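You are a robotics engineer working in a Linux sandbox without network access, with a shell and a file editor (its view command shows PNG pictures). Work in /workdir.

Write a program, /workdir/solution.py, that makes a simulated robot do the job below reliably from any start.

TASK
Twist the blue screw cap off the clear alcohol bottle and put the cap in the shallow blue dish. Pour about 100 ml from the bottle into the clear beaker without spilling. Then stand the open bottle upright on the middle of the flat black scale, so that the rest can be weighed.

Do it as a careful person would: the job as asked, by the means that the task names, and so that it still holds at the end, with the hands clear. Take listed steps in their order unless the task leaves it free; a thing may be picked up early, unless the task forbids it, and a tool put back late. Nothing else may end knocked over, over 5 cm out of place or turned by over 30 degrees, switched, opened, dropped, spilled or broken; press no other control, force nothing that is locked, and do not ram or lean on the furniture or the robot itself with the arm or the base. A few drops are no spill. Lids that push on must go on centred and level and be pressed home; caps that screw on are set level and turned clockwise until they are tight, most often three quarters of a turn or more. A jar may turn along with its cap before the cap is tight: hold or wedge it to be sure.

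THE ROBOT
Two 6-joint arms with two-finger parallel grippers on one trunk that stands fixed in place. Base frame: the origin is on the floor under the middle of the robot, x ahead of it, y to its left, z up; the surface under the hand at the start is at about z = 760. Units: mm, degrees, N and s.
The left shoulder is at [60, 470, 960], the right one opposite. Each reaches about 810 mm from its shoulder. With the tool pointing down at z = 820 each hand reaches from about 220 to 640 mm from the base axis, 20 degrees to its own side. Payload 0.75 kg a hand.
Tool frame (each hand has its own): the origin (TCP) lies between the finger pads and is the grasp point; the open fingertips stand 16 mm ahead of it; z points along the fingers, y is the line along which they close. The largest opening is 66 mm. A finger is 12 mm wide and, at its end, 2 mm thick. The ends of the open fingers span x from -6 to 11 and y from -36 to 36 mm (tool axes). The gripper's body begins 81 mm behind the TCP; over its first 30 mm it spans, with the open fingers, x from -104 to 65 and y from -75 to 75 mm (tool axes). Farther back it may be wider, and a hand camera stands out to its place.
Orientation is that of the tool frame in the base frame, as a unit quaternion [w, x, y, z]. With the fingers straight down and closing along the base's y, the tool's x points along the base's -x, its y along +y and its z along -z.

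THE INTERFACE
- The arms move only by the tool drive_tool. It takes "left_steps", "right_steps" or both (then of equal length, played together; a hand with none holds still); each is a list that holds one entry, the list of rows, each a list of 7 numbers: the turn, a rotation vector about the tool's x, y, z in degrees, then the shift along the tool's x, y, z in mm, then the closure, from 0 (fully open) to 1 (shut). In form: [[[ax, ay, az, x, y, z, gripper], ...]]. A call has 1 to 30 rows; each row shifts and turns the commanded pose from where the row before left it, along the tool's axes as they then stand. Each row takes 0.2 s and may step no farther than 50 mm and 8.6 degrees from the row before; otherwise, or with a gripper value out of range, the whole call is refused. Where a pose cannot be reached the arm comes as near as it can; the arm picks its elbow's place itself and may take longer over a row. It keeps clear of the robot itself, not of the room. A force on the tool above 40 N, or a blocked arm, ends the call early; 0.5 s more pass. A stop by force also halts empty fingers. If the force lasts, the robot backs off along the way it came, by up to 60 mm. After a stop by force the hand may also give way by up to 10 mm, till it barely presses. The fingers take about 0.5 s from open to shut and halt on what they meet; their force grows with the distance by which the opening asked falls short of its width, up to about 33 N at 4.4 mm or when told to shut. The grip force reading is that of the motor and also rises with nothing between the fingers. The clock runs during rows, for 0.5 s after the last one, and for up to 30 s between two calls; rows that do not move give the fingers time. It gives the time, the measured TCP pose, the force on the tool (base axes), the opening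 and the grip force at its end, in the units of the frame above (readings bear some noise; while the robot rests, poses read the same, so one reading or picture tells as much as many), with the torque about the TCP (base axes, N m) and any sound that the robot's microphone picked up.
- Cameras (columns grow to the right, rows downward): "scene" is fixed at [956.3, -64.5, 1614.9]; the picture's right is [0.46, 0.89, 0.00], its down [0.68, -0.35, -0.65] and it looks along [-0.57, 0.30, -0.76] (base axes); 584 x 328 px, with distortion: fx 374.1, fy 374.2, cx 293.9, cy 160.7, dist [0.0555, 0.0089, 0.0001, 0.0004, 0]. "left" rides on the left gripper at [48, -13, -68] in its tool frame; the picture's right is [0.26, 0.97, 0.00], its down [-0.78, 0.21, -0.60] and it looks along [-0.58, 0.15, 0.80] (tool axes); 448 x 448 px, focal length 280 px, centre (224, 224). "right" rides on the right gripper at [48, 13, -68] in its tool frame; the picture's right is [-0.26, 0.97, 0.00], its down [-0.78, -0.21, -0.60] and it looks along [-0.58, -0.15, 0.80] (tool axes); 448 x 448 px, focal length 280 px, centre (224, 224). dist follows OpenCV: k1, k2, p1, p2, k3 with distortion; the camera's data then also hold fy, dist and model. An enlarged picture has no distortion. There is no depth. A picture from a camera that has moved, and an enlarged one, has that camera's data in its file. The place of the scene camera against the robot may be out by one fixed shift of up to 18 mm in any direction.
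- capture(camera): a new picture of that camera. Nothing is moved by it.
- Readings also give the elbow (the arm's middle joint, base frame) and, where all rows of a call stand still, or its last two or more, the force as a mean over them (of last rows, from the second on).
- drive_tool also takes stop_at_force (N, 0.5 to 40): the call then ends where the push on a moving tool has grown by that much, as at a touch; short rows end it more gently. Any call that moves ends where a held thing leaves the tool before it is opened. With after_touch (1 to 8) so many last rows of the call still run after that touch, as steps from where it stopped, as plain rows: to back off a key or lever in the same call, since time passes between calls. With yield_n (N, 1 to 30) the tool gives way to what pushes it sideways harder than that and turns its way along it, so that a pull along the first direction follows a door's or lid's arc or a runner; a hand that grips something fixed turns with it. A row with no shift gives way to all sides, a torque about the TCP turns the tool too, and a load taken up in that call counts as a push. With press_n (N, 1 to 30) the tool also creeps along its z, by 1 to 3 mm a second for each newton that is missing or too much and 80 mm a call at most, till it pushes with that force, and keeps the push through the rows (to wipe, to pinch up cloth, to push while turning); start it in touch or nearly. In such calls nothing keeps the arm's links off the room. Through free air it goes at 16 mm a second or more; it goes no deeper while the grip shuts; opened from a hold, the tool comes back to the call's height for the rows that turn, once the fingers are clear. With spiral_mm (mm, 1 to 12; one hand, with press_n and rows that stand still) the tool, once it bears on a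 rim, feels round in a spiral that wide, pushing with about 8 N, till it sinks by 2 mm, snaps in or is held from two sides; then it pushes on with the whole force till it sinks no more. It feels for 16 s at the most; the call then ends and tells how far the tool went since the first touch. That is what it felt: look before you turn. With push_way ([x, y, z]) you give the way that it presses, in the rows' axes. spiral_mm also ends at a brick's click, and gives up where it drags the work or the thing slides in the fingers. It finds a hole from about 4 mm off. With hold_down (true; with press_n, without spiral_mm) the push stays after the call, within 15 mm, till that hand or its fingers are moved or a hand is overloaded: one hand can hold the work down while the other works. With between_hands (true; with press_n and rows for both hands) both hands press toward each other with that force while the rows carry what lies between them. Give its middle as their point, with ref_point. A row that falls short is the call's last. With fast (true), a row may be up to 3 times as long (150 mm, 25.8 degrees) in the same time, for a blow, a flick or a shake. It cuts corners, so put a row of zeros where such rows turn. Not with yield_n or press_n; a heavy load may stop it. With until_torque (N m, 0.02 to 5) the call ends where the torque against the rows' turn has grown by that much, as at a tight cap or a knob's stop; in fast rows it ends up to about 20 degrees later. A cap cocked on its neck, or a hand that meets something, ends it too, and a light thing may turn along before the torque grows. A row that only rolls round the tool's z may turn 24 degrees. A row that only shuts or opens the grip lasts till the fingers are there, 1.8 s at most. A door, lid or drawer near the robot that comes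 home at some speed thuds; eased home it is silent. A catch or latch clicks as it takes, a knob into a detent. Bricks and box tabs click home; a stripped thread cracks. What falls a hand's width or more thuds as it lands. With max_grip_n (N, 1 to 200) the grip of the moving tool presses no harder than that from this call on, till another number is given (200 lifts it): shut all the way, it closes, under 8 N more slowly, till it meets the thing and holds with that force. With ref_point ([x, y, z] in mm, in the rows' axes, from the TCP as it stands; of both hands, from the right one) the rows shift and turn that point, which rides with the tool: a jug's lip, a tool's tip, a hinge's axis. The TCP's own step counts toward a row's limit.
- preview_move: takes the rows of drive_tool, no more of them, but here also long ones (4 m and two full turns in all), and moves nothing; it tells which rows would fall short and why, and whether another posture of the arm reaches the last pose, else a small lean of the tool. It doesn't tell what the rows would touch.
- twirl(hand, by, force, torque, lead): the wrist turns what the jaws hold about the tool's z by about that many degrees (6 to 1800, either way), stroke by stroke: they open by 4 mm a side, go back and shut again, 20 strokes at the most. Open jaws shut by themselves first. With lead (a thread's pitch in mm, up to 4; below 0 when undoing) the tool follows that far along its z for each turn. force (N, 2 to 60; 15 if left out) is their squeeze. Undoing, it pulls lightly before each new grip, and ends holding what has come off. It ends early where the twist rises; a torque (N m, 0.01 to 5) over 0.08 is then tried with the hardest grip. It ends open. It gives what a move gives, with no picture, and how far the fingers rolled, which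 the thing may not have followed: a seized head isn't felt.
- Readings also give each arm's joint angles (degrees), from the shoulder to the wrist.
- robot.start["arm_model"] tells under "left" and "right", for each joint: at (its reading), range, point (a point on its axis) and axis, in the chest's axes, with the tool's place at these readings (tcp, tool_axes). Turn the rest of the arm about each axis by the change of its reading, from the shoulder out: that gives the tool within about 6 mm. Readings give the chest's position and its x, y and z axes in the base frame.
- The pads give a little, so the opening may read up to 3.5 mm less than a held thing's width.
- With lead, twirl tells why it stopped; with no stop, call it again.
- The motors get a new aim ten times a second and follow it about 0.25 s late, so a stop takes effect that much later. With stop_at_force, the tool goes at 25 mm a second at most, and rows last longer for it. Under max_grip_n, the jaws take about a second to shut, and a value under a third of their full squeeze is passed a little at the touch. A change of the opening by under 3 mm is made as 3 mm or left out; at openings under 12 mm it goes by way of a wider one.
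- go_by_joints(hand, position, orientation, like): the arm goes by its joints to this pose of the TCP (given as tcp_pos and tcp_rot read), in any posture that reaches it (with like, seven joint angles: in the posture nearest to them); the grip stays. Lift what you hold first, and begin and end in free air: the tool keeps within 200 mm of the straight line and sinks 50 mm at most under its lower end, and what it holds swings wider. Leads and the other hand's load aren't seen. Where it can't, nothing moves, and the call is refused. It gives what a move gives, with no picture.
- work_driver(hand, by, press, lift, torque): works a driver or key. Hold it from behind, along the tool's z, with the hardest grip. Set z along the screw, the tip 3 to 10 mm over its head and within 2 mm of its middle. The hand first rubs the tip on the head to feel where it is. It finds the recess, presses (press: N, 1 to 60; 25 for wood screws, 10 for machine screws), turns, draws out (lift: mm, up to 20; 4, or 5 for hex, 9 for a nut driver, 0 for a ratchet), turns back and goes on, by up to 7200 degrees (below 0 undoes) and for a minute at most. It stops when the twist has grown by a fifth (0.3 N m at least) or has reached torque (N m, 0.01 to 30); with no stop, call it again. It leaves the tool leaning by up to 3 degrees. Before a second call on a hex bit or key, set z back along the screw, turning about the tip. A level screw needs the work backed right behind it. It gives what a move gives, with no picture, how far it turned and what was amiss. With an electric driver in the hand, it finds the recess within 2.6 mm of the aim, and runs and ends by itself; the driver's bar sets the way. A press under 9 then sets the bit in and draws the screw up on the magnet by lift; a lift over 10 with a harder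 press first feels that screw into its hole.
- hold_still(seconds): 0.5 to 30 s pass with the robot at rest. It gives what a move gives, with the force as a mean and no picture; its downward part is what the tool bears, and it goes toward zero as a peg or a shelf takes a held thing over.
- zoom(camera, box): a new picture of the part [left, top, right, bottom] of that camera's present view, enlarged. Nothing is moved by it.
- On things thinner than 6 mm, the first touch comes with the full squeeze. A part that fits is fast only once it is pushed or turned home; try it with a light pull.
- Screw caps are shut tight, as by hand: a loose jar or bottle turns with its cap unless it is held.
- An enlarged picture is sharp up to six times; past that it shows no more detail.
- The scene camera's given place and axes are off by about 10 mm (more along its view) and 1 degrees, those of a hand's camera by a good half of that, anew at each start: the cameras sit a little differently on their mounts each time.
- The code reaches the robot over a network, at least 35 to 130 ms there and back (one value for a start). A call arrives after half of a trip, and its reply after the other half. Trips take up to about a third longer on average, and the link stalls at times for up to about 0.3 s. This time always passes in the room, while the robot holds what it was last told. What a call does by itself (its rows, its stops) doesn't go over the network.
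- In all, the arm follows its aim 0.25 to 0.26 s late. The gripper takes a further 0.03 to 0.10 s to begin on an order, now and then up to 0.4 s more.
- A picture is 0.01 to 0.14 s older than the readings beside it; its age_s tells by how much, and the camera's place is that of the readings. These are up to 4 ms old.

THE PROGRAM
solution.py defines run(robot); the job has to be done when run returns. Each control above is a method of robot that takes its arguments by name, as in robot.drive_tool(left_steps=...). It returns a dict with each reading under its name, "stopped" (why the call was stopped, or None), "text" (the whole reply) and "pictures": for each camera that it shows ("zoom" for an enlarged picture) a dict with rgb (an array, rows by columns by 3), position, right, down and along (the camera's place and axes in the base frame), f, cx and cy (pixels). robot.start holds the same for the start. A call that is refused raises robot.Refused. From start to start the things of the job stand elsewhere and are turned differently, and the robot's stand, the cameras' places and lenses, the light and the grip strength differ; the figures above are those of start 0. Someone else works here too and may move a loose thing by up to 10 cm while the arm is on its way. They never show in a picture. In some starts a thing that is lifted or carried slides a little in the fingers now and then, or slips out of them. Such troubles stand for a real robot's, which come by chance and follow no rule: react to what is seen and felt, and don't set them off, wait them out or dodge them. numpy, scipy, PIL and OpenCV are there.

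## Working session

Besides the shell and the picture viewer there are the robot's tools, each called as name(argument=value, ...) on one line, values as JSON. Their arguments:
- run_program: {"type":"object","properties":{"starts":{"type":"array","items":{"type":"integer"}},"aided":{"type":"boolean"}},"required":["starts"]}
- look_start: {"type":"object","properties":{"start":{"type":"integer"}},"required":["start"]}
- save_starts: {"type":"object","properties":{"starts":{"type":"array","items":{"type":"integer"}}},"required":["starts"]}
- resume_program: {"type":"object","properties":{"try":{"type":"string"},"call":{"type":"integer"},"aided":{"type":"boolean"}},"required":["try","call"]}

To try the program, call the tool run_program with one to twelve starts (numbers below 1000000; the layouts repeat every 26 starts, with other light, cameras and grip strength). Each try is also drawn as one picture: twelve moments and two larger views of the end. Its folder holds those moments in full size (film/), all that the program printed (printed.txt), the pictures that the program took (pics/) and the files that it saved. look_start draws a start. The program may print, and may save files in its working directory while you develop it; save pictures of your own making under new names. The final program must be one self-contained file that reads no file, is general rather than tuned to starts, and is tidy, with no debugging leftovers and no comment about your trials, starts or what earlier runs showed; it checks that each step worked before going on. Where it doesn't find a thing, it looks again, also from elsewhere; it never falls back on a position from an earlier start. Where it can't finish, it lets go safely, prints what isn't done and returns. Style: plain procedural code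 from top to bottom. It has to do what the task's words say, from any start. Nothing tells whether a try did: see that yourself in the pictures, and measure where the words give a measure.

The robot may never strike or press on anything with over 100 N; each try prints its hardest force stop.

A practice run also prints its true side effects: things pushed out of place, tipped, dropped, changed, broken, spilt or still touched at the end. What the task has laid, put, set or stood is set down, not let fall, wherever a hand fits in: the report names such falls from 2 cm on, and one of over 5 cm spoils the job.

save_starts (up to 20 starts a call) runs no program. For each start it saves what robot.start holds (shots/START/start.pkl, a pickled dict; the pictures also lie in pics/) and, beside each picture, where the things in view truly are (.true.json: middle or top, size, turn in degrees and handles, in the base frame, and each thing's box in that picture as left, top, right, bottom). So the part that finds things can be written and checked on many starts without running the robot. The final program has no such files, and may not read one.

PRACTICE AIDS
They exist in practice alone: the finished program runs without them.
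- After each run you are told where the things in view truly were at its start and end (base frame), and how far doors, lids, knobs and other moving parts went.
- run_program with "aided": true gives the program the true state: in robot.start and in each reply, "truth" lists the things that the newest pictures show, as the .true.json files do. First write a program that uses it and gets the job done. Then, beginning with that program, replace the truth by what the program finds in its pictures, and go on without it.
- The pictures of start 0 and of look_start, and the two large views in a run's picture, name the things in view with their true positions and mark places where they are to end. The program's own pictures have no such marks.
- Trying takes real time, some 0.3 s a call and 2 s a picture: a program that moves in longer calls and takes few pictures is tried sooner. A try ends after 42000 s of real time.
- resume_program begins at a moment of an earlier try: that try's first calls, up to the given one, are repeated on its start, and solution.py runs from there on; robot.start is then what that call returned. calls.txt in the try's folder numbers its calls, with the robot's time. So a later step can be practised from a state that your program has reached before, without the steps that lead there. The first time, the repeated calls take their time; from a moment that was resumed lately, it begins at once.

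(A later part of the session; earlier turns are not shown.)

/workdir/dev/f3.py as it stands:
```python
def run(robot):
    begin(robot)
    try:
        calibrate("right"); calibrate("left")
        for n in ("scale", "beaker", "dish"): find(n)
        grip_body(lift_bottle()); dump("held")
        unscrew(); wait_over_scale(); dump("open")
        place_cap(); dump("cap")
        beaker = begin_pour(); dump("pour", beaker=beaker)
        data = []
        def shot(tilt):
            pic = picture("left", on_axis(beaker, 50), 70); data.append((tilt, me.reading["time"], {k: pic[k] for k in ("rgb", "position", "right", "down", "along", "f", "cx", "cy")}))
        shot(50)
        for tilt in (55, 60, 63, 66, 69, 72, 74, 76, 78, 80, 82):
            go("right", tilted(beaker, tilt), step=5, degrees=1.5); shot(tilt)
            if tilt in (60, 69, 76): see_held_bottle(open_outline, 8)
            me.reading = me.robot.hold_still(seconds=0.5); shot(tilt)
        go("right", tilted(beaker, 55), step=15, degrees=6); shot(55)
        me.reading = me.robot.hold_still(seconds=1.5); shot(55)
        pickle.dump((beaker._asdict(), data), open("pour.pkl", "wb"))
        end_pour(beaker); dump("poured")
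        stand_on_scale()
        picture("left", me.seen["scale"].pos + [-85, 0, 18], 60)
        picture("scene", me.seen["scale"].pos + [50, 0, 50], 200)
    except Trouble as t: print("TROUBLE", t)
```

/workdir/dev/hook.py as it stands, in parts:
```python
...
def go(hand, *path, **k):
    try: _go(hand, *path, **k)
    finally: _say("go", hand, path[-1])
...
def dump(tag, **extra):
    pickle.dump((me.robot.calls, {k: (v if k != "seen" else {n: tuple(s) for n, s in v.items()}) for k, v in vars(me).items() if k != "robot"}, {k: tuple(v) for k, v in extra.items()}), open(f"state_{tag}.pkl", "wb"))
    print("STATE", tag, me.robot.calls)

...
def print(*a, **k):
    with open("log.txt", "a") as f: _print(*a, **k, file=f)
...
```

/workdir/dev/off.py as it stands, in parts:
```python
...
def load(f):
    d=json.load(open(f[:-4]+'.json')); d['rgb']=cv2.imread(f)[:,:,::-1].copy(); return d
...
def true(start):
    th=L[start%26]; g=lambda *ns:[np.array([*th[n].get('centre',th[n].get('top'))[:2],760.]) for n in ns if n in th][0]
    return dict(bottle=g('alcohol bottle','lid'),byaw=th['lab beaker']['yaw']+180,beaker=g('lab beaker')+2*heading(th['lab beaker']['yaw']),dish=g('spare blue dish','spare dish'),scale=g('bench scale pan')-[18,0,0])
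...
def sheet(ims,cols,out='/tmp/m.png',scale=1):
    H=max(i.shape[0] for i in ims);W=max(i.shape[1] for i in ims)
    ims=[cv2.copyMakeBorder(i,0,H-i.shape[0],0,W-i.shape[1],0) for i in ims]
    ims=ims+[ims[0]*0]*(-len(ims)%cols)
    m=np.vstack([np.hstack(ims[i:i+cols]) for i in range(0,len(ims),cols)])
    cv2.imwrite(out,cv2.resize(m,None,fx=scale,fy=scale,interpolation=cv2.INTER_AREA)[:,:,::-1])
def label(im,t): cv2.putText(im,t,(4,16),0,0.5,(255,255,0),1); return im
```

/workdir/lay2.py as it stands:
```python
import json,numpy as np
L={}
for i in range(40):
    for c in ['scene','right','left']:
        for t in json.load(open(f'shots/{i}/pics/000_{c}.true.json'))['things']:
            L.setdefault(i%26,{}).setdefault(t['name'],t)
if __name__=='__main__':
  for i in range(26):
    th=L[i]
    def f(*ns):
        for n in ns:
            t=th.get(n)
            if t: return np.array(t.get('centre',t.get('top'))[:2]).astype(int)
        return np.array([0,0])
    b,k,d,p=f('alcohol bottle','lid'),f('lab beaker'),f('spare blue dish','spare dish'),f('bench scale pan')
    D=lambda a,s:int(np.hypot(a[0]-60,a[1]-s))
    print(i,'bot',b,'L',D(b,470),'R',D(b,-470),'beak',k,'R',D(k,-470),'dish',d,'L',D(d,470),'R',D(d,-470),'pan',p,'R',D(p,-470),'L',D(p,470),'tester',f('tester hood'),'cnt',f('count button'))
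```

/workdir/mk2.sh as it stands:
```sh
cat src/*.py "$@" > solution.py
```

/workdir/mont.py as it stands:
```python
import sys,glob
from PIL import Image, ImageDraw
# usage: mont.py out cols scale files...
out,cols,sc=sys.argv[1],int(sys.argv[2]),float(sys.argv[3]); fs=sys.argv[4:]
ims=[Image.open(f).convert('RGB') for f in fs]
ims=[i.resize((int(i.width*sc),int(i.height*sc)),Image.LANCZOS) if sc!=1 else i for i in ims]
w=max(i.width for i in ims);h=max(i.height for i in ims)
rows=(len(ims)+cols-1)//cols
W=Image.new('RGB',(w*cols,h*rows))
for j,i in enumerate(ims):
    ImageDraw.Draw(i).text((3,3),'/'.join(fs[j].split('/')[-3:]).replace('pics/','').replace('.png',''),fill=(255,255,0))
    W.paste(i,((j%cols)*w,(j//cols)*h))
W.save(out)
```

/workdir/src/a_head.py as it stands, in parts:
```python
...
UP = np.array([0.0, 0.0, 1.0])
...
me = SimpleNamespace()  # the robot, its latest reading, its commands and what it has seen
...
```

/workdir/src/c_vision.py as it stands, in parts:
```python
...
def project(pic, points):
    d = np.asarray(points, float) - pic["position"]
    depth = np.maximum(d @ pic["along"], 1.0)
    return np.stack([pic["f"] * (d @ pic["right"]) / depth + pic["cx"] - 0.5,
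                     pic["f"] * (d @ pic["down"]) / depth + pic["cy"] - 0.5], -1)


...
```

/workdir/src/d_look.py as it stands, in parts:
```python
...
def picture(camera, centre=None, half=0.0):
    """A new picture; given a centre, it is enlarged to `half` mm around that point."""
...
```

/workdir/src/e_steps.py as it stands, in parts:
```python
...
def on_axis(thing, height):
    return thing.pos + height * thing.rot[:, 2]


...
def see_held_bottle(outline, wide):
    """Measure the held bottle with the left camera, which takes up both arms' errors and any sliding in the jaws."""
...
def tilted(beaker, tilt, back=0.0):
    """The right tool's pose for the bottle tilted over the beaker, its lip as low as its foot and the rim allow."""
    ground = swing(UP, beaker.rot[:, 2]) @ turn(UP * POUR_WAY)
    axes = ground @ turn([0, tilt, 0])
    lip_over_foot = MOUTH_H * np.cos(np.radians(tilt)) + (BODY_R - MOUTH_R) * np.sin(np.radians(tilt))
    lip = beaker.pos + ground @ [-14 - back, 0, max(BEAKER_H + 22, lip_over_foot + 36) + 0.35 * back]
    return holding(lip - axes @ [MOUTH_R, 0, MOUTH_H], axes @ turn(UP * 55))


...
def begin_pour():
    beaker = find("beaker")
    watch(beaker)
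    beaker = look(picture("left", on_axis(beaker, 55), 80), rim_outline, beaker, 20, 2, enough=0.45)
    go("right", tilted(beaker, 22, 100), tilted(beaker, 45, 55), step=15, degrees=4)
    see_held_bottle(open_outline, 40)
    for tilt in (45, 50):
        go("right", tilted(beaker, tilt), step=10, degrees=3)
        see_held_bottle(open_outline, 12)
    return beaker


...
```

View /tmp/m.png

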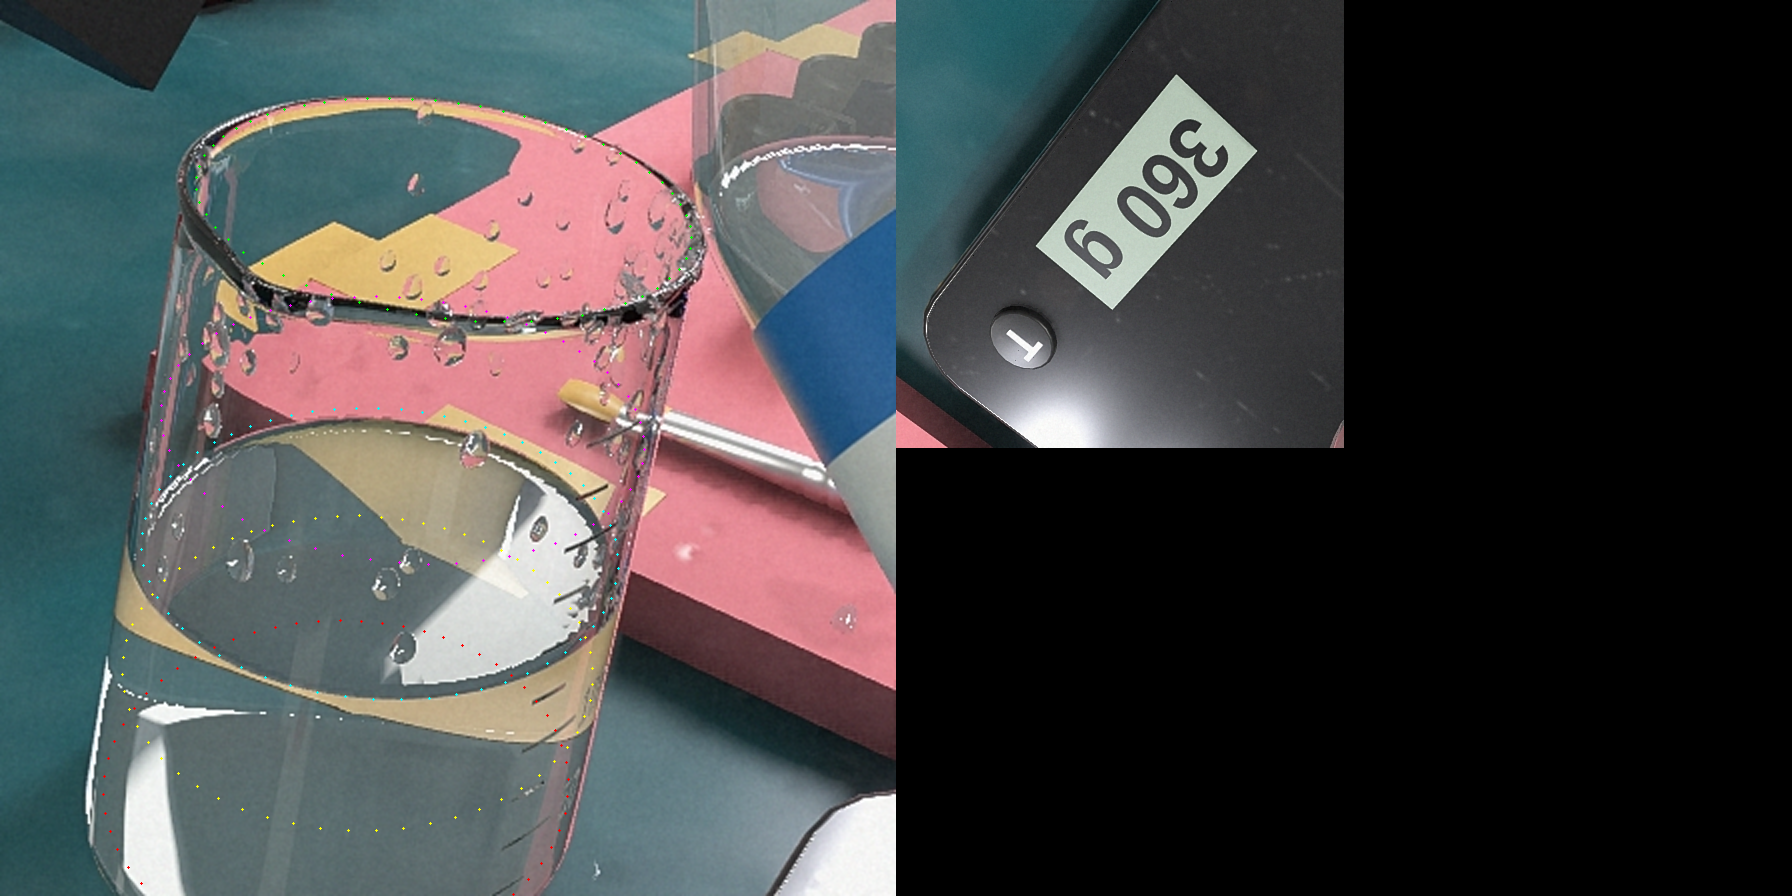

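```bash
cd /workdir && python3 - <<'E'
p='src/e_steps.py'; s=open(p).read()
s=s.replace('picture("left", on_axis(beaker, 55), 80), rim_outline','picture("left", on_axis(beaker, 55), 140), rim_outline')
s=s.replace("BEAKER_H + 22","BEAKER_H + 24")
open(p,'w').write(s)
s=open('dev/f3.py').read()
s=s.replace("on_axis(beaker, 50), 70","on_axis(beaker, 45), 75")
s=s.replace("""        for tilt in (55, 60, 63, 66, 69, 72, 74, 76, 78, 80, 82):
            go("right", tilted(beaker, tilt), step=5, degrees=1.5); shot(tilt)
            if tilt in (60, 69, 76): see_held_bottle(open_outline, 8)
            me.reading = me.robot.hold_still(seconds=0.5); shot(tilt)
""","""        for tilt in (55, 60, 64, 67, 70, 73, 75, 77, 79):
            go("right", tilted(beaker, tilt), step=5, degrees=1.5); shot(tilt)
            if tilt in (60, 70): see_held_bottle(open_outline, 8)
            for _ in range(1 + 2 * (tilt in (73, 79))): me.reading = me.robot.hold_still(seconds=3); shot(tilt)
""")
open('dev/f3.py','w').write(s)
E
sh mk2.sh dev/hook.py dev/f3.py
cat > lg.sh <<'E'
#!/bin/sh
# usage: lg.sh rundir [grep pattern]
cut -c1-160 $1/log.txt | sed 's/go go/go/; s/set_grip//; s/jump jump/jump/' | grep -E "${2:-.}"
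E
chmod +x lg.sh
```

```text
(no output)
```

run_program(starts=[8,19,14,13], aided=true)

```text
start 8: the program ran to its end; ended at 133 s after 134 calls; force stops 1, the hardest at 40 N; side effects: alcohol pump was pressed out of turn; bottle is still touched; bottle/cap is still touched; alcohol pump is still touched; bottle does not stay where it was left; picture: runs/030_start8/film.png
truly, at the start (base frame, mm): alcohol bottle middle [509.0, 212.0, 854.0], turned 179.0 degrees; spare dish top [619.0, 120.0, 764.0], turned -90.0 degrees; lab beaker middle [599.0, -18.0, 807.0], turned -90.0 degrees; bench scale pan top [442.0, 30.0, 778.0], turned -90.0 degrees; bench scale tare button middle [338.0, -25.0, 779.0], slid to -0.0 (shut 0.0, open 2.0); lid middle [509.0, 212.0, 943.0], turned 179.0 degrees; bench scale middle [424.0, 30.0, 769.0], turned -90.0 degrees; count button middle [253.0, 248.0, 810.0], slid to -0.0 (shut 0.0, open 6.0); zero button middle [253.0, 208.0, 808.0], slid to -0.0 (shut 0.0, open 4.0); lens cleaning brush middle [500.0, -125.0, 776.0], turned 2.0 degrees; greased lens barrel middle [442.0, -320.0, 872.0], turned -136.0 degrees; greased lens barrel middle [487.0, -310.0, 872.0], turned 154.0 degrees; test button middle [430.0, 385.0, 828.0], slid to -0.0 (shut 0.0, open 4.0); greased lens barrel middle [452.0, -364.0, 872.0], turned -128.0 degrees; greased lens barrel middle [497.0, -354.0, 872.0], turned -67.0 degrees; top blister tray middle [412.0, -397.0, 862.0], turned -77.0 degrees
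truly, at the end (base frame, mm): alcohol bottle middle [443.0, 35.0, 909.0], turned 135.0 degrees; spare dish top [619.0, 120.0, 764.0], turned -90.0 degrees; lab beaker middle [599.0, -18.0, 807.0], turned -90.0 degrees; bench scale pan top [442.0, 30.0, 778.0], turned -90.0 degrees; lid middle [606.0, 106.0, 804.0], turned -67.0 degrees; spare blue dish middle [619.0, 120.0, 772.0], turned -90.0 degrees; alcohol dispenser middle [731.0, 179.0, 824.0], turned -75.0 degrees; bench scale middle [424.0, 30.0, 769.0], turned -90.0 degrees; alcohol pump middle [705.0, 173.0, 914.0], slid to 3.5 (shut 0.0, open 13.0); grease dispenser middle [730.0, 20.0, 833.0], turned -90.0 degrees; grease pump middle [701.0, 20.0, 938.0], slid to -0.0 (shut 0.0, open 13.0); lens cleaning brush middle [500.0, -125.0, 776.0], turned 2.0 degrees; sample lens barrel middle [585.0, -200.0, 790.0], turned -90.0 degrees; test button middle [430.0, 385.0, 828.0], slid to -0.0 (shut 0.0, open 4.0); tester hood middle [536.0, 440.0, 862.0], turned to -0.0 degrees (shut 0.0, open 100.0); greased lens barrel middle [487.0, -310.0, 872.0], turned 154.0 degrees
truly, parts that move: bench scale tare button slides from 0 (shut) to 2 (open) mm: -0 at the start, -0 to -0 on the way, -0 at the end; count button slides from 0 (shut) to 6 (open) mm: -0 at the start, -0 to -0 on the way, -0 at the end; zero button slides from 0 (shut) to 4 (open) mm: -0 at the start, -0 to -0 on the way, -0 at the end; test button slides from 0 (shut) to 4 (open) mm: -0 at the start, -0 to -0 on the way, -0 at the end; tester hood turns from 0 (shut) to 100 (open) degrees: -0 at the start, -0 to -0 on the way, -0 at the end; tester power switch turns from 0 (shut) to 24 (open) degrees: 0 at the start, 0 to 0 on the way, 0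 at the end; grease pump slides from 0 (shut) to 13 (open) mm: -0 at the start, -0 to -0 on the way, -0 at the end; alcohol pump slides from 0 (shut) to 13 (open) mm: -0 at the start, -0 to 4.5 on the way, 3.5 at the end

start 19: the program ran to its end; ended at 39 s after 55 calls; force stops 0; side effects: none; picture: runs/030_start19/film.png
truly, at the start (base frame, mm): alcohol bottle middle [402.0, 31.0, 854.0], turned 41.0 degrees; spare dish top [616.0, -80.0, 764.0], turned -90.0 degrees; lab beaker middle [596.0, -218.0, 807.0], turned -90.0 degrees; bench scale pan top [439.0, -170.0, 778.0], turned -90.0 degrees; lid middle [402.0, 31.0, 943.0], turned 41.0 degrees; count button middle [253.0, 48.0, 810.0], slid to -0.0 (shut 0.0, open 6.0); zero button middle [253.0, 8.0, 808.0], slid to -0.0 (shut 0.0, open 4.0); bench scale tare button middle [335.0, -225.0, 779.0], slid to -0.0 (shut 0.0, open 2.0); bench scale middle [421.0, -170.0, 769.0], turned -90.0 degrees; test button middle [430.0, 185.0, 828.0], slid to -0.0 (shut 0.0, open 4.0); tester hood middle [536.0, 240.0, 862.0], turned to -0.0 degrees (shut 0.0, open 100.0); lens cleaning brush middle [500.0, -325.0, 776.0], turned 2.0 degrees; tester power switch middle [430.0, 300.0, 825.0], turned to 0.0 degrees (shut 0.0, open 24.0); grease pump middle [701.0, -180.0, 938.0], slid to -0.0 (shut 0.0, open 13.0); spare blue dish middle [616.0, -80.0, 772.0], turned -90.0 degrees; alcohol pump middle [704.0, -20.0, 918.0], slid to -0.0 (shut 0.0, open 13.0)
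truly, at the end (base frame, mm): alcohol bottle middle [402.0, 31.0, 854.0], turned 41.0 degrees; spare dish top [616.0, -80.0, 764.0], turned -90.0 degrees; lab beaker middle [596.0, -218.0, 807.0], turned -90.0 degrees; bench scale pan top [439.0, -170.0, 778.0], turned -90.0 degrees; lid middle [402.0, 31.0, 943.0], turned 41.0 degrees; greased lens barrel middle [442.0, -520.0, 872.0], turned -136.0 degrees; alcohol pump middle [704.0, -20.0, 918.0], slid to -0.0 (shut 0.0, open 13.0); top blister tray middle [412.0, -597.0, 862.0], turned -77.0 degrees; test button middle [430.0, 185.0, 828.0], slid to -0.0 (shut 0.0, open 4.0); bench scale middle [421.0, -170.0, 769.0], turned -90.0 degrees; count button middle [253.0, 48.0, 810.0], slid to -0.0 (shut 0.0, open 6.0); stacked blister tray middle [412.0, -597.0, 842.0], turned -77.0 degrees; grease pump middle [701.0, -180.0, 938.0], slid to -0.0 (shut 0.0, open 13.0); spare blue dish middle [616.0, -80.0, 772.0], turned -90.0 degrees; stacked blister tray middle [412.0, -597.0, 822.0], turned -77.0 degrees; tester hood middle [536.0, 240.0, 862.0], turned to -0.0 degrees (shut 0.0, open 100.0)
truly, parts that move: count button slides from 0 (shut) to 6 (open) mm: -0 at the start, -0 to -0 on the way, -0 at the end; zero button slides from 0 (shut) to 4 (open) mm: -0 at the start, -0 to -0 on the way, -0 at the end; bench scale tare button slides from 0 (shut) to 2 (open) mm: -0 at the start, -0 to -0 on the way, -0 at the end; test button slides from 0 (shut) to 4 (open) mm: -0 at the start, -0 to -0 on the way, -0 at the end; tester hood turns from 0 (shut) to 100 (open) degrees: -0 at the start, -0 to -0 on the way, -0 at the end; tester power switch turns from 0 (shut) to 24 (open) degrees: 0 at the start,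 0 to 0 on the way, 0 at the end; grease pump slides from 0 (shut) to 13 (open) mm: -0 at the start, -0 to -0 on the way, -0 at the end; alcohol pump slides from 0 (shut) to 13 (open) mm: -0 at the start, -0 to -0 on the way, -0 at the end

start 14: the program ran to its end; ended at 241 s after 251 calls; force stops 0; side effects: none; picture: runs/030_start14/film.png
truly, at the start (base frame, mm): alcohol bottle middle [322.0, 240.0, 854.0], turned -8.0 degrees; spare dish top [520.0, 103.0, 764.0], turned -90.0 degrees; lab beaker middle [527.0, -71.0, 807.0], turned 5.0 degrees; bench scale pan top [343.0, 13.0, 778.0], turned -90.0 degrees; lid middle [322.0, 240.0, 943.0], turned -8.0 degrees; bench scale tare button middle [239.0, -42.0, 779.0], slid to -0.0 (shut 0.0, open 2.0); bench scale middle [325.0, 13.0, 769.0], turned -90.0 degrees; test button middle [430.0, 335.0, 828.0], slid to -0.0 (shut 0.0, open 4.0); tester hood middle [536.0, 390.0, 862.0], turned to -0.0 degrees (shut 0.0, open 100.0); count button middle [253.0, 198.0, 810.0], slid to -0.0 (shut 0.0, open 6.0); tester power switch middle [430.0, 450.0, 825.0], turned to 0.0 degrees (shut 0.0, open 24.0); spare blue dish middle [520.0, 103.0, 772.0], turned -90.0 degrees; lens cleaning brush middle [500.0, -175.0, 776.0], turned 2.0 degrees; grease pump middle [701.0, -30.0, 938.0], slid to -0.0 (shut 0.0, open 13.0); greased lens barrel middle [442.0, -370.0, 872.0], turned -136.0 degrees; alcohol pump middle [704.0, 130.0, 918.0], slid to -0.0 (shut 0.0, open 13.0)
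truly, at the end (base frame, mm): alcohol bottle middle [347.0, 15.0, 872.0], turned -37.0 degrees; spare dish top [520.0, 103.0, 764.0], turned -90.0 degrees; lab beaker middle [527.0, -71.0, 807.0], turned 5.0 degrees; zero button middle [253.0, 158.0, 808.0], slid to -0.0 (shut 0.0, open 4.0); count button middle [253.0, 198.0, 810.0], slid to -0.0 (shut 0.0, open 6.0); bench scale tare button middle [239.0, -42.0, 779.0], slid to -0.0 (shut 0.0, open 2.0); bench scale middle [325.0, 13.0, 769.0], turned -90.0 degrees; test button middle [430.0, 335.0, 828.0], slid to -0.0 (shut 0.0, open 4.0); lid middle [515.0, 97.0, 772.0], turned 112.0 degrees; greased lens barrel middle [442.0, -370.0, 872.0], turned -136.0 degrees; lens cleaning brush middle [500.0, -175.0, 776.0], turned 2.0 degrees; spare blue dish middle [520.0, 103.0, 772.0], turned -90.0 degrees; greased lens barrel middle [487.0, -360.0, 872.0], turned 154.0 degrees; tester power switch middle [430.0, 450.0, 825.0], turned to 0.0 degrees (shut 0.0, open 24.0); tester hood middle [536.0, 390.0, 862.0], turned to -0.0 degrees (shut 0.0, open 100.0); greased lens barrel middle [452.0, -414.0, 872.0], turned -128.0 degrees
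truly, parts that move: bench scale tare button slides from 0 (shut) to 2 (open) mm: -0 at the start, -0 to -0 on the way, -0 at the end; test button slides from 0 (shut) to 4 (open) mm: -0 at the start, -0 to -0 on the way, -0 at the end; tester hood turns from 0 (shut) to 100 (open) degrees: -0 at the start, -0 to -0 on the way, -0 at the end; count button slides from 0 (shut) to 6 (open) mm: -0 at the start, -0 to -0 on the way, -0 at the end; tester power switch turns from 0 (shut) to 24 (open) degrees: 0 at the start, 0 to 0 on the way, 0 at the end; grease pump slides from 0 (shut) to 13 (open) mm: -0 at the start, -0 to -0 on the way, -0 at the end; alcohol pump slides from 0 (shut) to 13 (open) mm: -0 at the start, -0 to -0 on the way, -0 at the end; zero button slides from 0 (shut) to 4 (open) mm: -0 at the start, -0 to -0 on the way, -0 at the end

start 13: the program ran to its end; ended at 240 s after 253 calls; force stops 0; side effects: none; picture: runs/030_start13/film.png
truly, at the start (base frame, mm): alcohol bottle middle [493.0, 85.0, 854.0], turned -166.0 degrees; spare dish top [561.0, -49.0, 764.0], turned -90.0 degrees; lab beaker middle [581.0, -183.0, 807.0], turned -159.0 degrees; bench scale pan top [353.0, -120.0, 778.0], turned -90.0 degrees; lid middle [493.0, 85.0, 943.0], turned -166.0 degrees; count button middle [303.0, 98.0, 810.0], slid to -0.0 (shut 0.0, open 6.0); zero button middle [303.0, 58.0, 808.0], slid to -0.0 (shut 0.0, open 4.0); test button middle [480.0, 235.0, 828.0], slid to -0.0 (shut 0.0, open 4.0); bench scale tare button middle [249.0, -175.0, 779.0], slid to -0.0 (shut 0.0, open 2.0); bench scale middle [335.0, -120.0, 769.0], turned -90.0 degrees; tester power switch middle [480.0, 350.0, 825.0], turned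 to 0.0 degrees (shut 0.0, open 24.0); tester hood middle [586.0, 290.0, 862.0], turned to -0.0 degrees (shut 0.0, open 100.0); greased lens barrel middle [492.0, -470.0, 872.0], turned -136.0 degrees; lens cleaning brush middle [550.0, -275.0, 776.0], turned 2.0 degrees; spare blue dish middle [561.0, -49.0, 772.0], turned -90.0 degrees
truly, at the end (base frame, mm): alcohol bottle middle [356.0, -121.0, 872.0], turned 158.0 degrees; spare dish top [561.0, -49.0, 764.0], turned -90.0 degrees; lab beaker middle [581.0, -183.0, 807.0], turned -159.0 degrees; zero button middle [303.0, 58.0, 808.0], slid to -0.0 (shut 0.0, open 4.0); count button middle [303.0, 98.0, 810.0], slid to -0.0 (shut 0.0, open 6.0); bench scale tare button middle [249.0, -175.0, 779.0], slid to -0.0 (shut 0.0, open 2.0); bench scale middle [335.0, -120.0, 769.0], turned -90.0 degrees; test button middle [480.0, 235.0, 828.0], slid to -0.0 (shut 0.0, open 4.0); greased lens barrel middle [492.0, -470.0, 872.0], turned -136.0 degrees; spare blue dish middle [561.0, -49.0, 772.0], turned -90.0 degrees; lid middle [566.0, -68.0, 772.0], turned -46.0 degrees; lens cleaning brush middle [550.0, -275.0, 776.0], turned 2.0 degrees; greased lens barrel middle [537.0, -460.0, 872.0], turned 154.0 degrees; greased lens barrel middle [502.0, -514.0, 872.0], turned -128.0 degrees; tester power switch middle [480.0, 350.0, 825.0], turned to 0.0 degrees (shut 0.0, open 24.0); tester hood middle [586.0, 290.0, 862.0], turned to -0.0 degrees (shut 0.0, open 100.0)
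truly, parts that move: count button slides from 0 (shut) to 6 (open) mm: -0 at the start, -0 to -0 on the way, -0 at the end; zero button slides from 0 (shut) to 4 (open) mm: -0 at the start, -0 to -0 on the way, -0 at the end; test button slides from 0 (shut) to 4 (open) mm: -0 at the start, -0 to -0 on the way, -0 at the end; bench scale tare button slides from 0 (shut) to 2 (open) mm: -0 at the start, -0 to -0 on the way, -0 at the end; tester power switch turns from 0 (shut) to 24 (open) degrees: 0 at the start, 0 to 0 on the way, 0 at the end; tester hood turns from 0 (shut) to 100 (open) degrees: -0 at the start, -0 to -0 on the way, -0 at the end; alcohol pump slides from 0 (shut) to 13 (open) mm: -0 at the start, -0 to -0 on the way, -0 at the end; grease pump slides from 0 (shut) to 13 (open) mm: -0 at the start, -0 to -0 on the way, -0 at the end
```

```bash
cd /workdir; echo "--- 8"; ./lg.sh runs/030_start8 | tail -16; echo "--- 19"; ./lg.sh runs/030_start19 | sed 's/alco.*//' | tail -32
```

```text
--- 8
#121 go t=117 l [ 304   57 1094] miss=[1 1 6] 0.8 F=[-2  5 -3] w=32.3 alco[304  57 937]/1 lid[ 305   55 1082]/1
#122 go t=120 r [448  44 919] miss=[ 0  1 -2] 0.3 F=[ 0  0 -2] w=59.8 alco[443  35 907]/1 lid[ 305   55 1082]/1
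STATE open 122
#123 jump t=122 l [ 496  209 1046] miss=[  2  -2 -21] 2.7 F=[ 19 -11   6] w=32.0 alco[443  35 908]/1 lid[ 503  204 1037]/26
#125 see 24 find dish m=1.00 pos=[622 129 761] d=[-2.8 -0.1  1.5] lean=[-0.1 -2. ]
#126 go t=125 l [564 152 934] miss=[1 2 2] 0.2 F=[-11   9  -5] w=32.3 alco[443  35 908]/1 lid[570 149 923]/19
#127 see 25 place_cap dish m=1.00 pos=[623 122 763] d=[ 1.2 -7.1  2.1] lean=[-0.7 -1.6]
#128 go t=127 l [584 132 857] miss=[-2  1 -1] 0.4 F=[-17  11  -2] w=32.0 alco[443  35 909]/1 lid[592 131 847]/19
#129 see 26 place_cap dish m=1.00 pos=[622 119 762] d=[-1.3 -3.4 -0.4] lean=[-0.7 -1.7]
#130 go t=129 l [595 117 821] miss=[-4 -5  5] 0.5 F=[-22  12   0] w=32.0 alco[443  35 909]/1 lid[603 115 811]/20
#131 go t=130 l [596 112 819] miss=[-2 -9  3] 0.6 F=[  6 -10   5] w=32.0 alco[443  35 909]/1 lid[604 110 809]/20
#132 go t=132 l [599 116 821] miss=[ 0 -6  5] 1.1 F=[ 10 -13   6] w=32.0 alco[443  35 909]/1 lid[606 114 811]/20
#133 see 27 place_cap dish m=0.96 pos=[621 117 762] d=[-0.4 -1.6 -0.2] lean=[-1.  -1.7]
   TEXT ['stops so far: 1, the hardest at 40 N', 'stopped in row 4 (left hand): the force on the tool passed its limit at 40 N (the readings are from after the 
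#134 go t=133 l [598 108 814] miss=[-8 -8 22] 0.9 F=[ 0 -4  0] w=32.0 alco[443  35 909]/1 lid[606 106 804]/20
TROUBLE the left arm did not get through (stopped in row 4 (left hand): the force on the tool passed its limit at 40 N (the readings are from after the stop); t
--- 19
#1 jump t=2 r [ 403 -468 1122] miss=[ 3  2 -8] 1.6 F=[11  0  7] w=66.1 
#2 see 1 calibrate finger m=1.00 pos=[ 392 -474 1126] d=[-10.9  -5.8   3.4] lean=[49.8  0.2]
#3 jump t=5 l [ 403  468 1122] miss=[ 3 -2 -8] 1.8 F=[11  0  6] w=66.1 
#4 see 2 calibrate finger m=1.00 pos=[ 413  471 1119] d=[ 9.9  3.  -2.8] lean=[49.8 -0.4]
#12 see 3 find scale m=0.54 pos=[518 232 766] d=[-52.1  32.1   5.7] lean=[ -8.8 -13.3]
#14 see 4 find scale m=0.95 pos=[ 434 -170  787] d=[63.8 29.7 27.4] lean=[-0.2 -0.9]
#16 see 5 find scale m=0.56 pos=[ 428 -150  700] d=[-141.6   50.4  -59.8] lean=[ 0. -0.]
#17 jump t=17 l [ 344  -16 1041] miss=[ 2  2 -7] 1.0 F=[-15  21 -10] w=66.1 
#19 see 6 find scale m=0.93 pos=[ 409 -183  768] d=[-11.1 -23.    8.2] lean=[1.8 2.9]
#21 see 7 find rim m=0.53 pos=[454 -20 778] d=[ 84.  -20.3  17.7] lean=[ 0.1 -0.1]
#31 see 8 find rim m=0.67 pos=[ 600 -228  798] d=[ 29.8 -27.8  37.8] lean=[5.8 0.9]
#32 jump t=23 l [ 423    2 1046] miss=[  1  -4 -30] 3.4 F=[ 16 -20   6] w=66.1 
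#34 see 9 find rim m=0.54 pos=[ 593 -235  769] d=[  3.1 -19.7   9.2] lean=[0.4 3.3]
#35 jump t=25 l [ 382   71 1025] miss=[  2  -5 -23] 2.3 F=[ 13 -17   3] w=66.1 
#37 see 10 find rim m=0.25 pos=[455 -76 742] d=[  8.9 -66.1 -18.4] lean=[0.5 7.2]
#38 jump t=27 l [ 316   90 1030] miss=[  4  -1 -18] 2.6 F=[ 11 -14   4] w=66.1 
#40 see 11 find rim m=0.42 pos=[343 -45 783] d=[-27.  -44.9  22.9] lean=[-9.6 -5.3]
#41 jump t=29 l [ 490   75 1041] miss=[-2 -1 -8] 0.8 F=[-22  17 -11] w=66.1 
#43 see 12 find rim m=0.62 pos=[682  -7 722] d=[112.4  -6.7 -37.6] lean=[ 9.  -7.5]
#44 jump t=32 l [ 291  272 1040] miss=[ 1 -1 -8] 1.9 F=[10 -9  5] w=66.1 
#46 see 13 find rim m=0.26 pos=[398 282 755] d=[28.  81.6 -5.1] lean=[-8.6  5.5]
#47 jump t=34 l [ 472  253 1043] miss=[-3  0 -6] 0.8 F=[-15   5  -7] w=66.1 
#49 see 14 find rim m=0.42 pos=[487 316 889] d=[-83.3 115.8 129.4] lean=[ 0.  -0.4]
#50 jump t=37 l [ 316  -71 1046] miss=[ 2  2 -8] 0.9 F=[-13  25 -11] w=66.1 
#52 see 15 find rim m=0.29 pos=[311  -8 945] d=[-58.6 192.1 185.3] lean=[  5.4 -33.2]
#53 jump t=38 l [ 440  -26 1035] miss=[  2  -3 -34] 3.3 F=[ 23 -26   8] w=66.1 
#55 see 16 find rim m=0.58 pos=[ 582 -229  769] d=[ 11.8 -29.2   8.6] lean=[4.2 1.2]
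TROUBLE the beaker is not to be seen
```

```bash
cd /workdir && ls runs/030_start8/film runs/030_start19 | head -60; python3 - <<'E'
import cv2
im=cv2.imread('runs/030_start8/film.png'); print(im.shape); cv2.imwrite('/tmp/m.png',im[400:1000])
E
```

```text
runs/030_start19:
calls.txt
film
film.png
fit_01_finger.jpg
fit_02_finger.jpg
fit_03_scale.jpg
fit_04_scale.jpg
fit_05_scale.jpg
fit_06_scale.jpg
fit_07_rim.jpg
fit_08_rim.jpg
fit_09_rim.jpg
fit_10_rim.jpg
fit_11_rim.jpg
fit_12_rim.jpg
fit_13_rim.jpg
fit_14_rim.jpg
fit_15_rim.jpg
fit_16_rim.jpg
log.txt
pics
printed.txt
solution.py

runs/030_start8/film:
00_0s.png
01_9s.png
02_19s.png
03_20s.png
04_25s.png
05_26s.png
06_30s.png
07_44s.png
08_68s.png
09_85s.png
10_110s.png
11_133s.png
(1000, 1280, 3)
```

View /tmp/m.png

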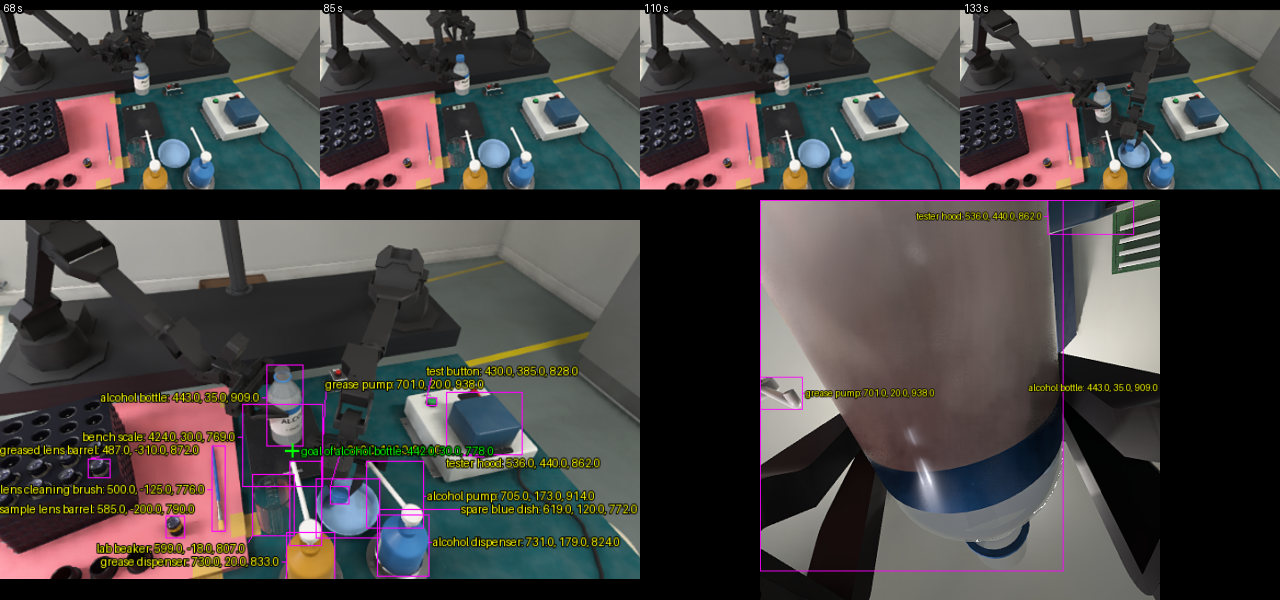

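```bash
cd /workdir && for r in runs/028_start9 runs/029_start9 runs/030_start*; do echo $r $(stat -c '%y' $r/solution.py $r/film.png $r/log.txt | cut -c12-19) $(ls $r/pics/*.png | wc -l); done; R=runs/030_start19; python3 mont.py /tmp/m.png 3 1 $R/fit_09_rim.jpg $R/fit_12_rim.jpg $R/fit_16_rim.jpg
```

```text
runs/028_start9 16:55:09 00:00:00 16:58:51 103
runs/029_start9 17:00:16 00:00:00 17:49:28 85
runs/030_start13 17:52:16 00:00:00 18:26:54 156
runs/030_start14 17:52:16 00:00:00 18:28:04 156
runs/030_start19 17:52:16 00:00:00 17:53:34 47
runs/030_start8 17:52:17 00:00:00 17:56:21 78
```

View /tmp/m.png

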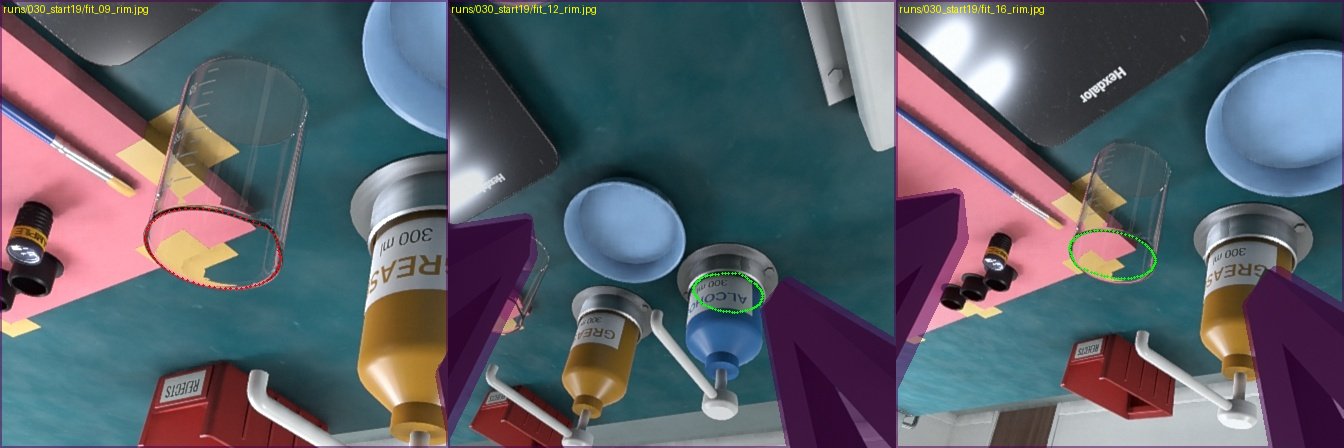

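```bash
cd /workdir && ls -l --time-style=+%H:%M:%S runs/030_start14/fit_* runs/030_start14/*.pkl | awk '{print $6,$7}' | sed 's/runs.030_start14.//' | sort | tail -22 | tr '\n' ';'; python3 - <<'E'
exec(open('/workdir/dev/off.py').read())
import pickle
ims=[]
for r in (13,14):
    b,data=pickle.load(open(f'runs/030_start{r}/pour.pkl','rb'))
    print(len(data),[ (i,d[0],round(d[1])) for i,d in enumerate(data)])
    ims+=[label(np.ascontiguousarray(data[i][2]['rgb'][::-1,::-1]),f"{r}: {i} tilt {data[i][0]} t={data[i][1]:.1f}") for i in (0,8,10,14,16,19,22,24)]
sheet(ims,4,scale=0.8)
E
```

```text
17:54:51 fit_23_cap.jpg;17:55:41 state_open.pkl;17:55:46 fit_24_dish.jpg;17:55:52 fit_25_dish.jpg;17:55:56 fit_26_dish.jpg;17:56:02 fit_27_dish.jpg;17:56:14 state_cap.pkl;17:56:18 fit_28_rim.jpg;17:56:23 fit_29_rim.jpg;17:56:30 fit_30_open.jpg;17:56:35 fit_31_open.jpg;17:56:39 fit_32_open.jpg;17:56:39 state_pour.pkl;17:58:08 fit_33_open.jpg;18:03:26 fit_34_open.jpg;18:27:13 pour.pkl;18:27:22 state_poured.pkl;18:27:30 fit_35_scale.jpg;18:27:34 fit_36_open.jpg;18:27:40 fit_37_open.jpg;18:27:45 fit_38_open.jpg;18:27:50 fit_39_open.jpg;25 [(0, 50, 142), (1, 55, 144), (2, 55, 148), (3, 60, 150), (4, 60, 154), (5, 64, 156), (6, 64, 160), (7, 67, 162), (8, 67, 166), (9, 70, 168), (10, 70, 172), (11, 73, 174), (12, 73, 177), (13, 73, 181), (14, 73, 185), (15, 75, 186), (16, 75, 190), (17, 77, 192), (18, 77, 196), (19, 79, 197), (20, 79, 201), (21, 79, 205), (22, 79, 208), (23, 55, 211), (24, 55, 213)]
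25 [(0, 50, 140), (1, 55, 143), (2, 55, 146), (3, 60, 149), (4, 60, 153), (5, 64, 155), (6, 64, 158), (7, 67, 160), (8, 67, 164), (9, 70, 166), (10, 70, 170), (11, 73, 172), (12, 73, 176), (13, 73, 180), (14, 73, 184), (15, 75, 186), (16, 75, 189), (17, 77, 191), (18, 77, 195), (19, 79, 197), (20, 79, 200), (21, 79, 204), (22, 79, 208), (23, 55, 210), (24, 55, 212)]
```

View /tmp/m.png

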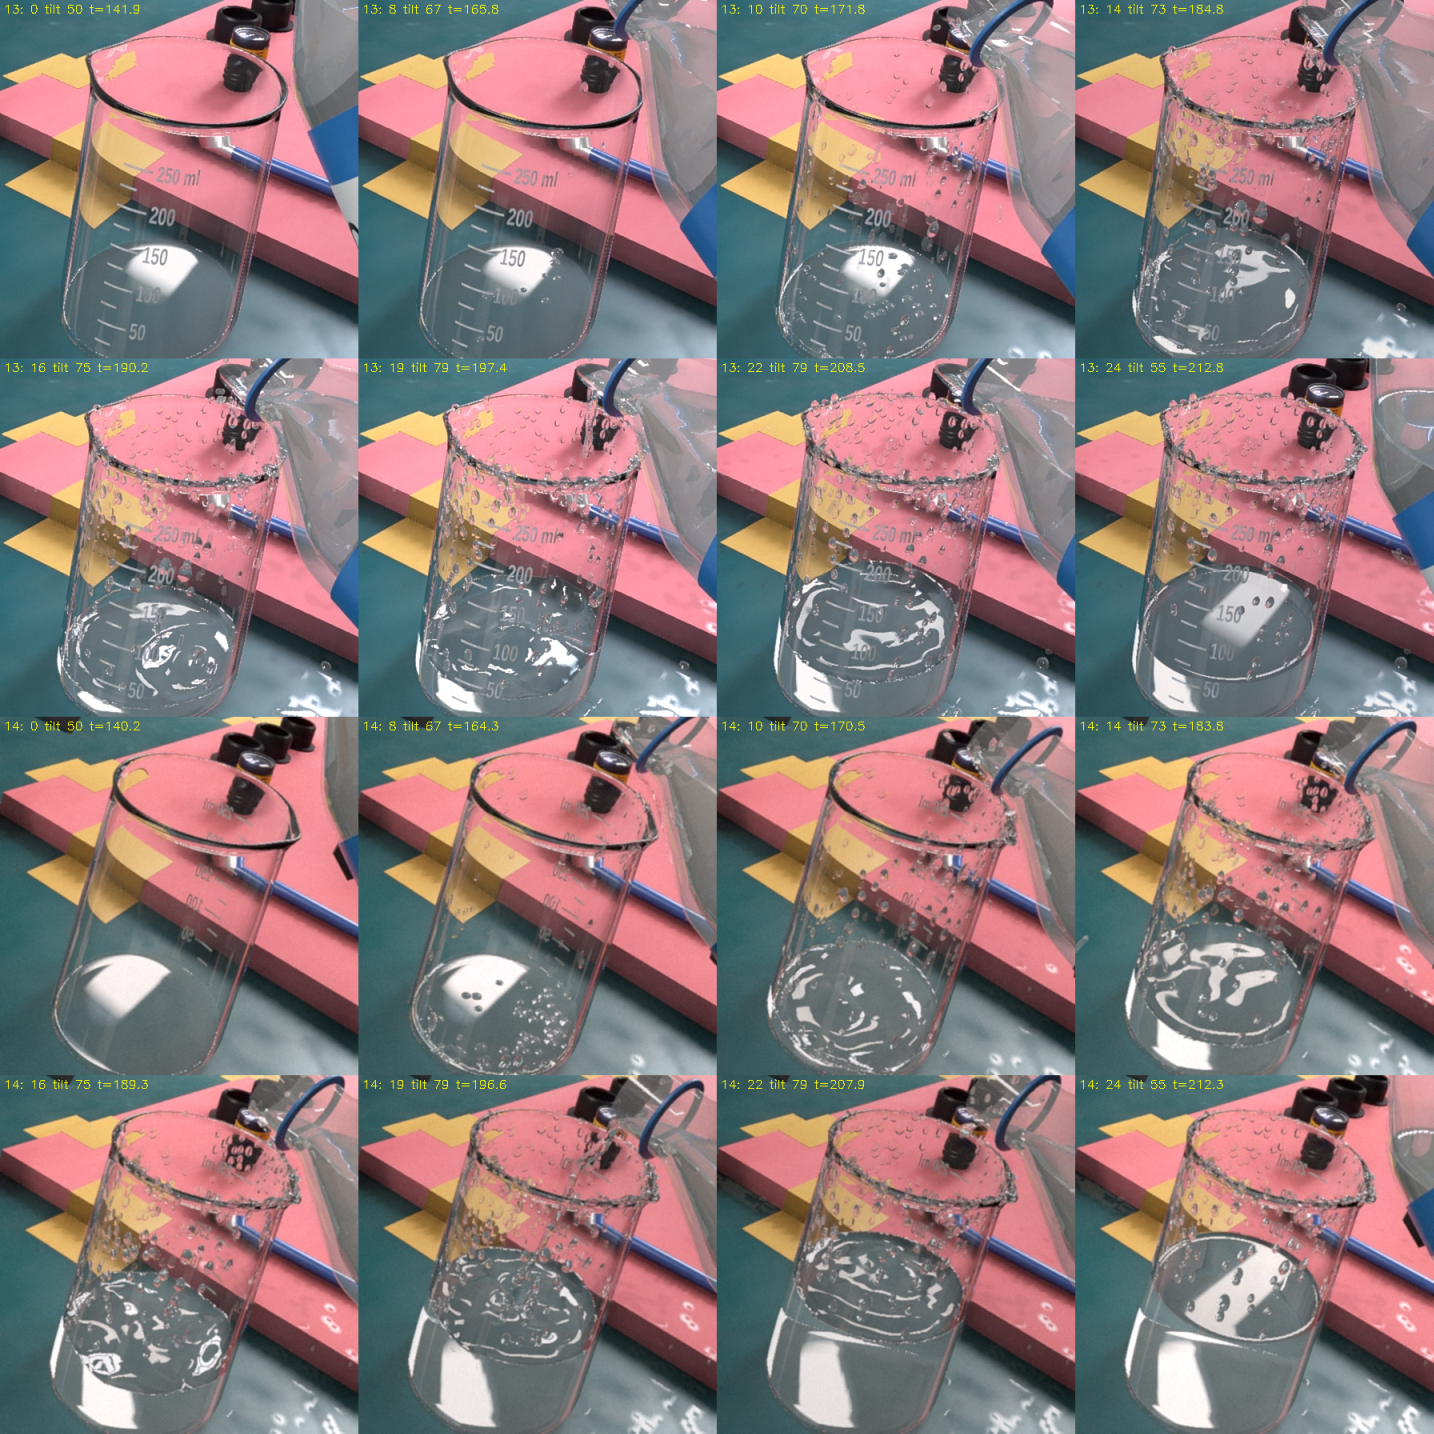

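```bash
cd /workdir && cat > /tmp/t1.py <<'E'
exec(open('/workdir/dev/off.py').read())
import pickle
# gather left-camera zooms whose centre is near the beaker rim
items=[]
for r in sorted(glob.glob('runs/02[1-9]_*')+glob.glob('runs/030_*')):
    st=int(r.split('start')[1]); T=true(st); n=0
    for f in sorted(glob.glob(r+'/pics/*zoom.png')):
        d=json.load(open(f[:-4]+'.json'))
        if d['position'][2]>1200 or d['position'][2]<1050: continue
        p={k:np.array(v) if isinstance(v,list) else v for k,v in d.items()}
        uv=project(p,T['beaker']+UP*94)
        if np.abs(uv-224).max()<75 and n<1 and d['f']>450: items.append((f,st)); n+=1
print(len(items)); pickle.dump(items,open('/tmp/beak.pkl','wb'))
ims=[]
for f,st in items[:15]:
    ims.append(label(load(f)['rgb'][74:374,74:374].copy(),f[5:17]))
sheet(ims,5)
E
python3 /tmp/t1.py; cat runs/030_start14/pics/$(ls runs/030_start14/pics | grep zoom.json | tail -3 | head -1)
```

```text
7
{"position": [219.1, 214.4, 1092.1], "right": [0.7218, 0.6647, -0.193], "down": [0.546, -0.3754, 0.7489], "along": [0.4254, -0.6459, -0.6339], "f": 712.4, "cx": 229.1, "cy": 224.0, "age_s": 0.023}
```

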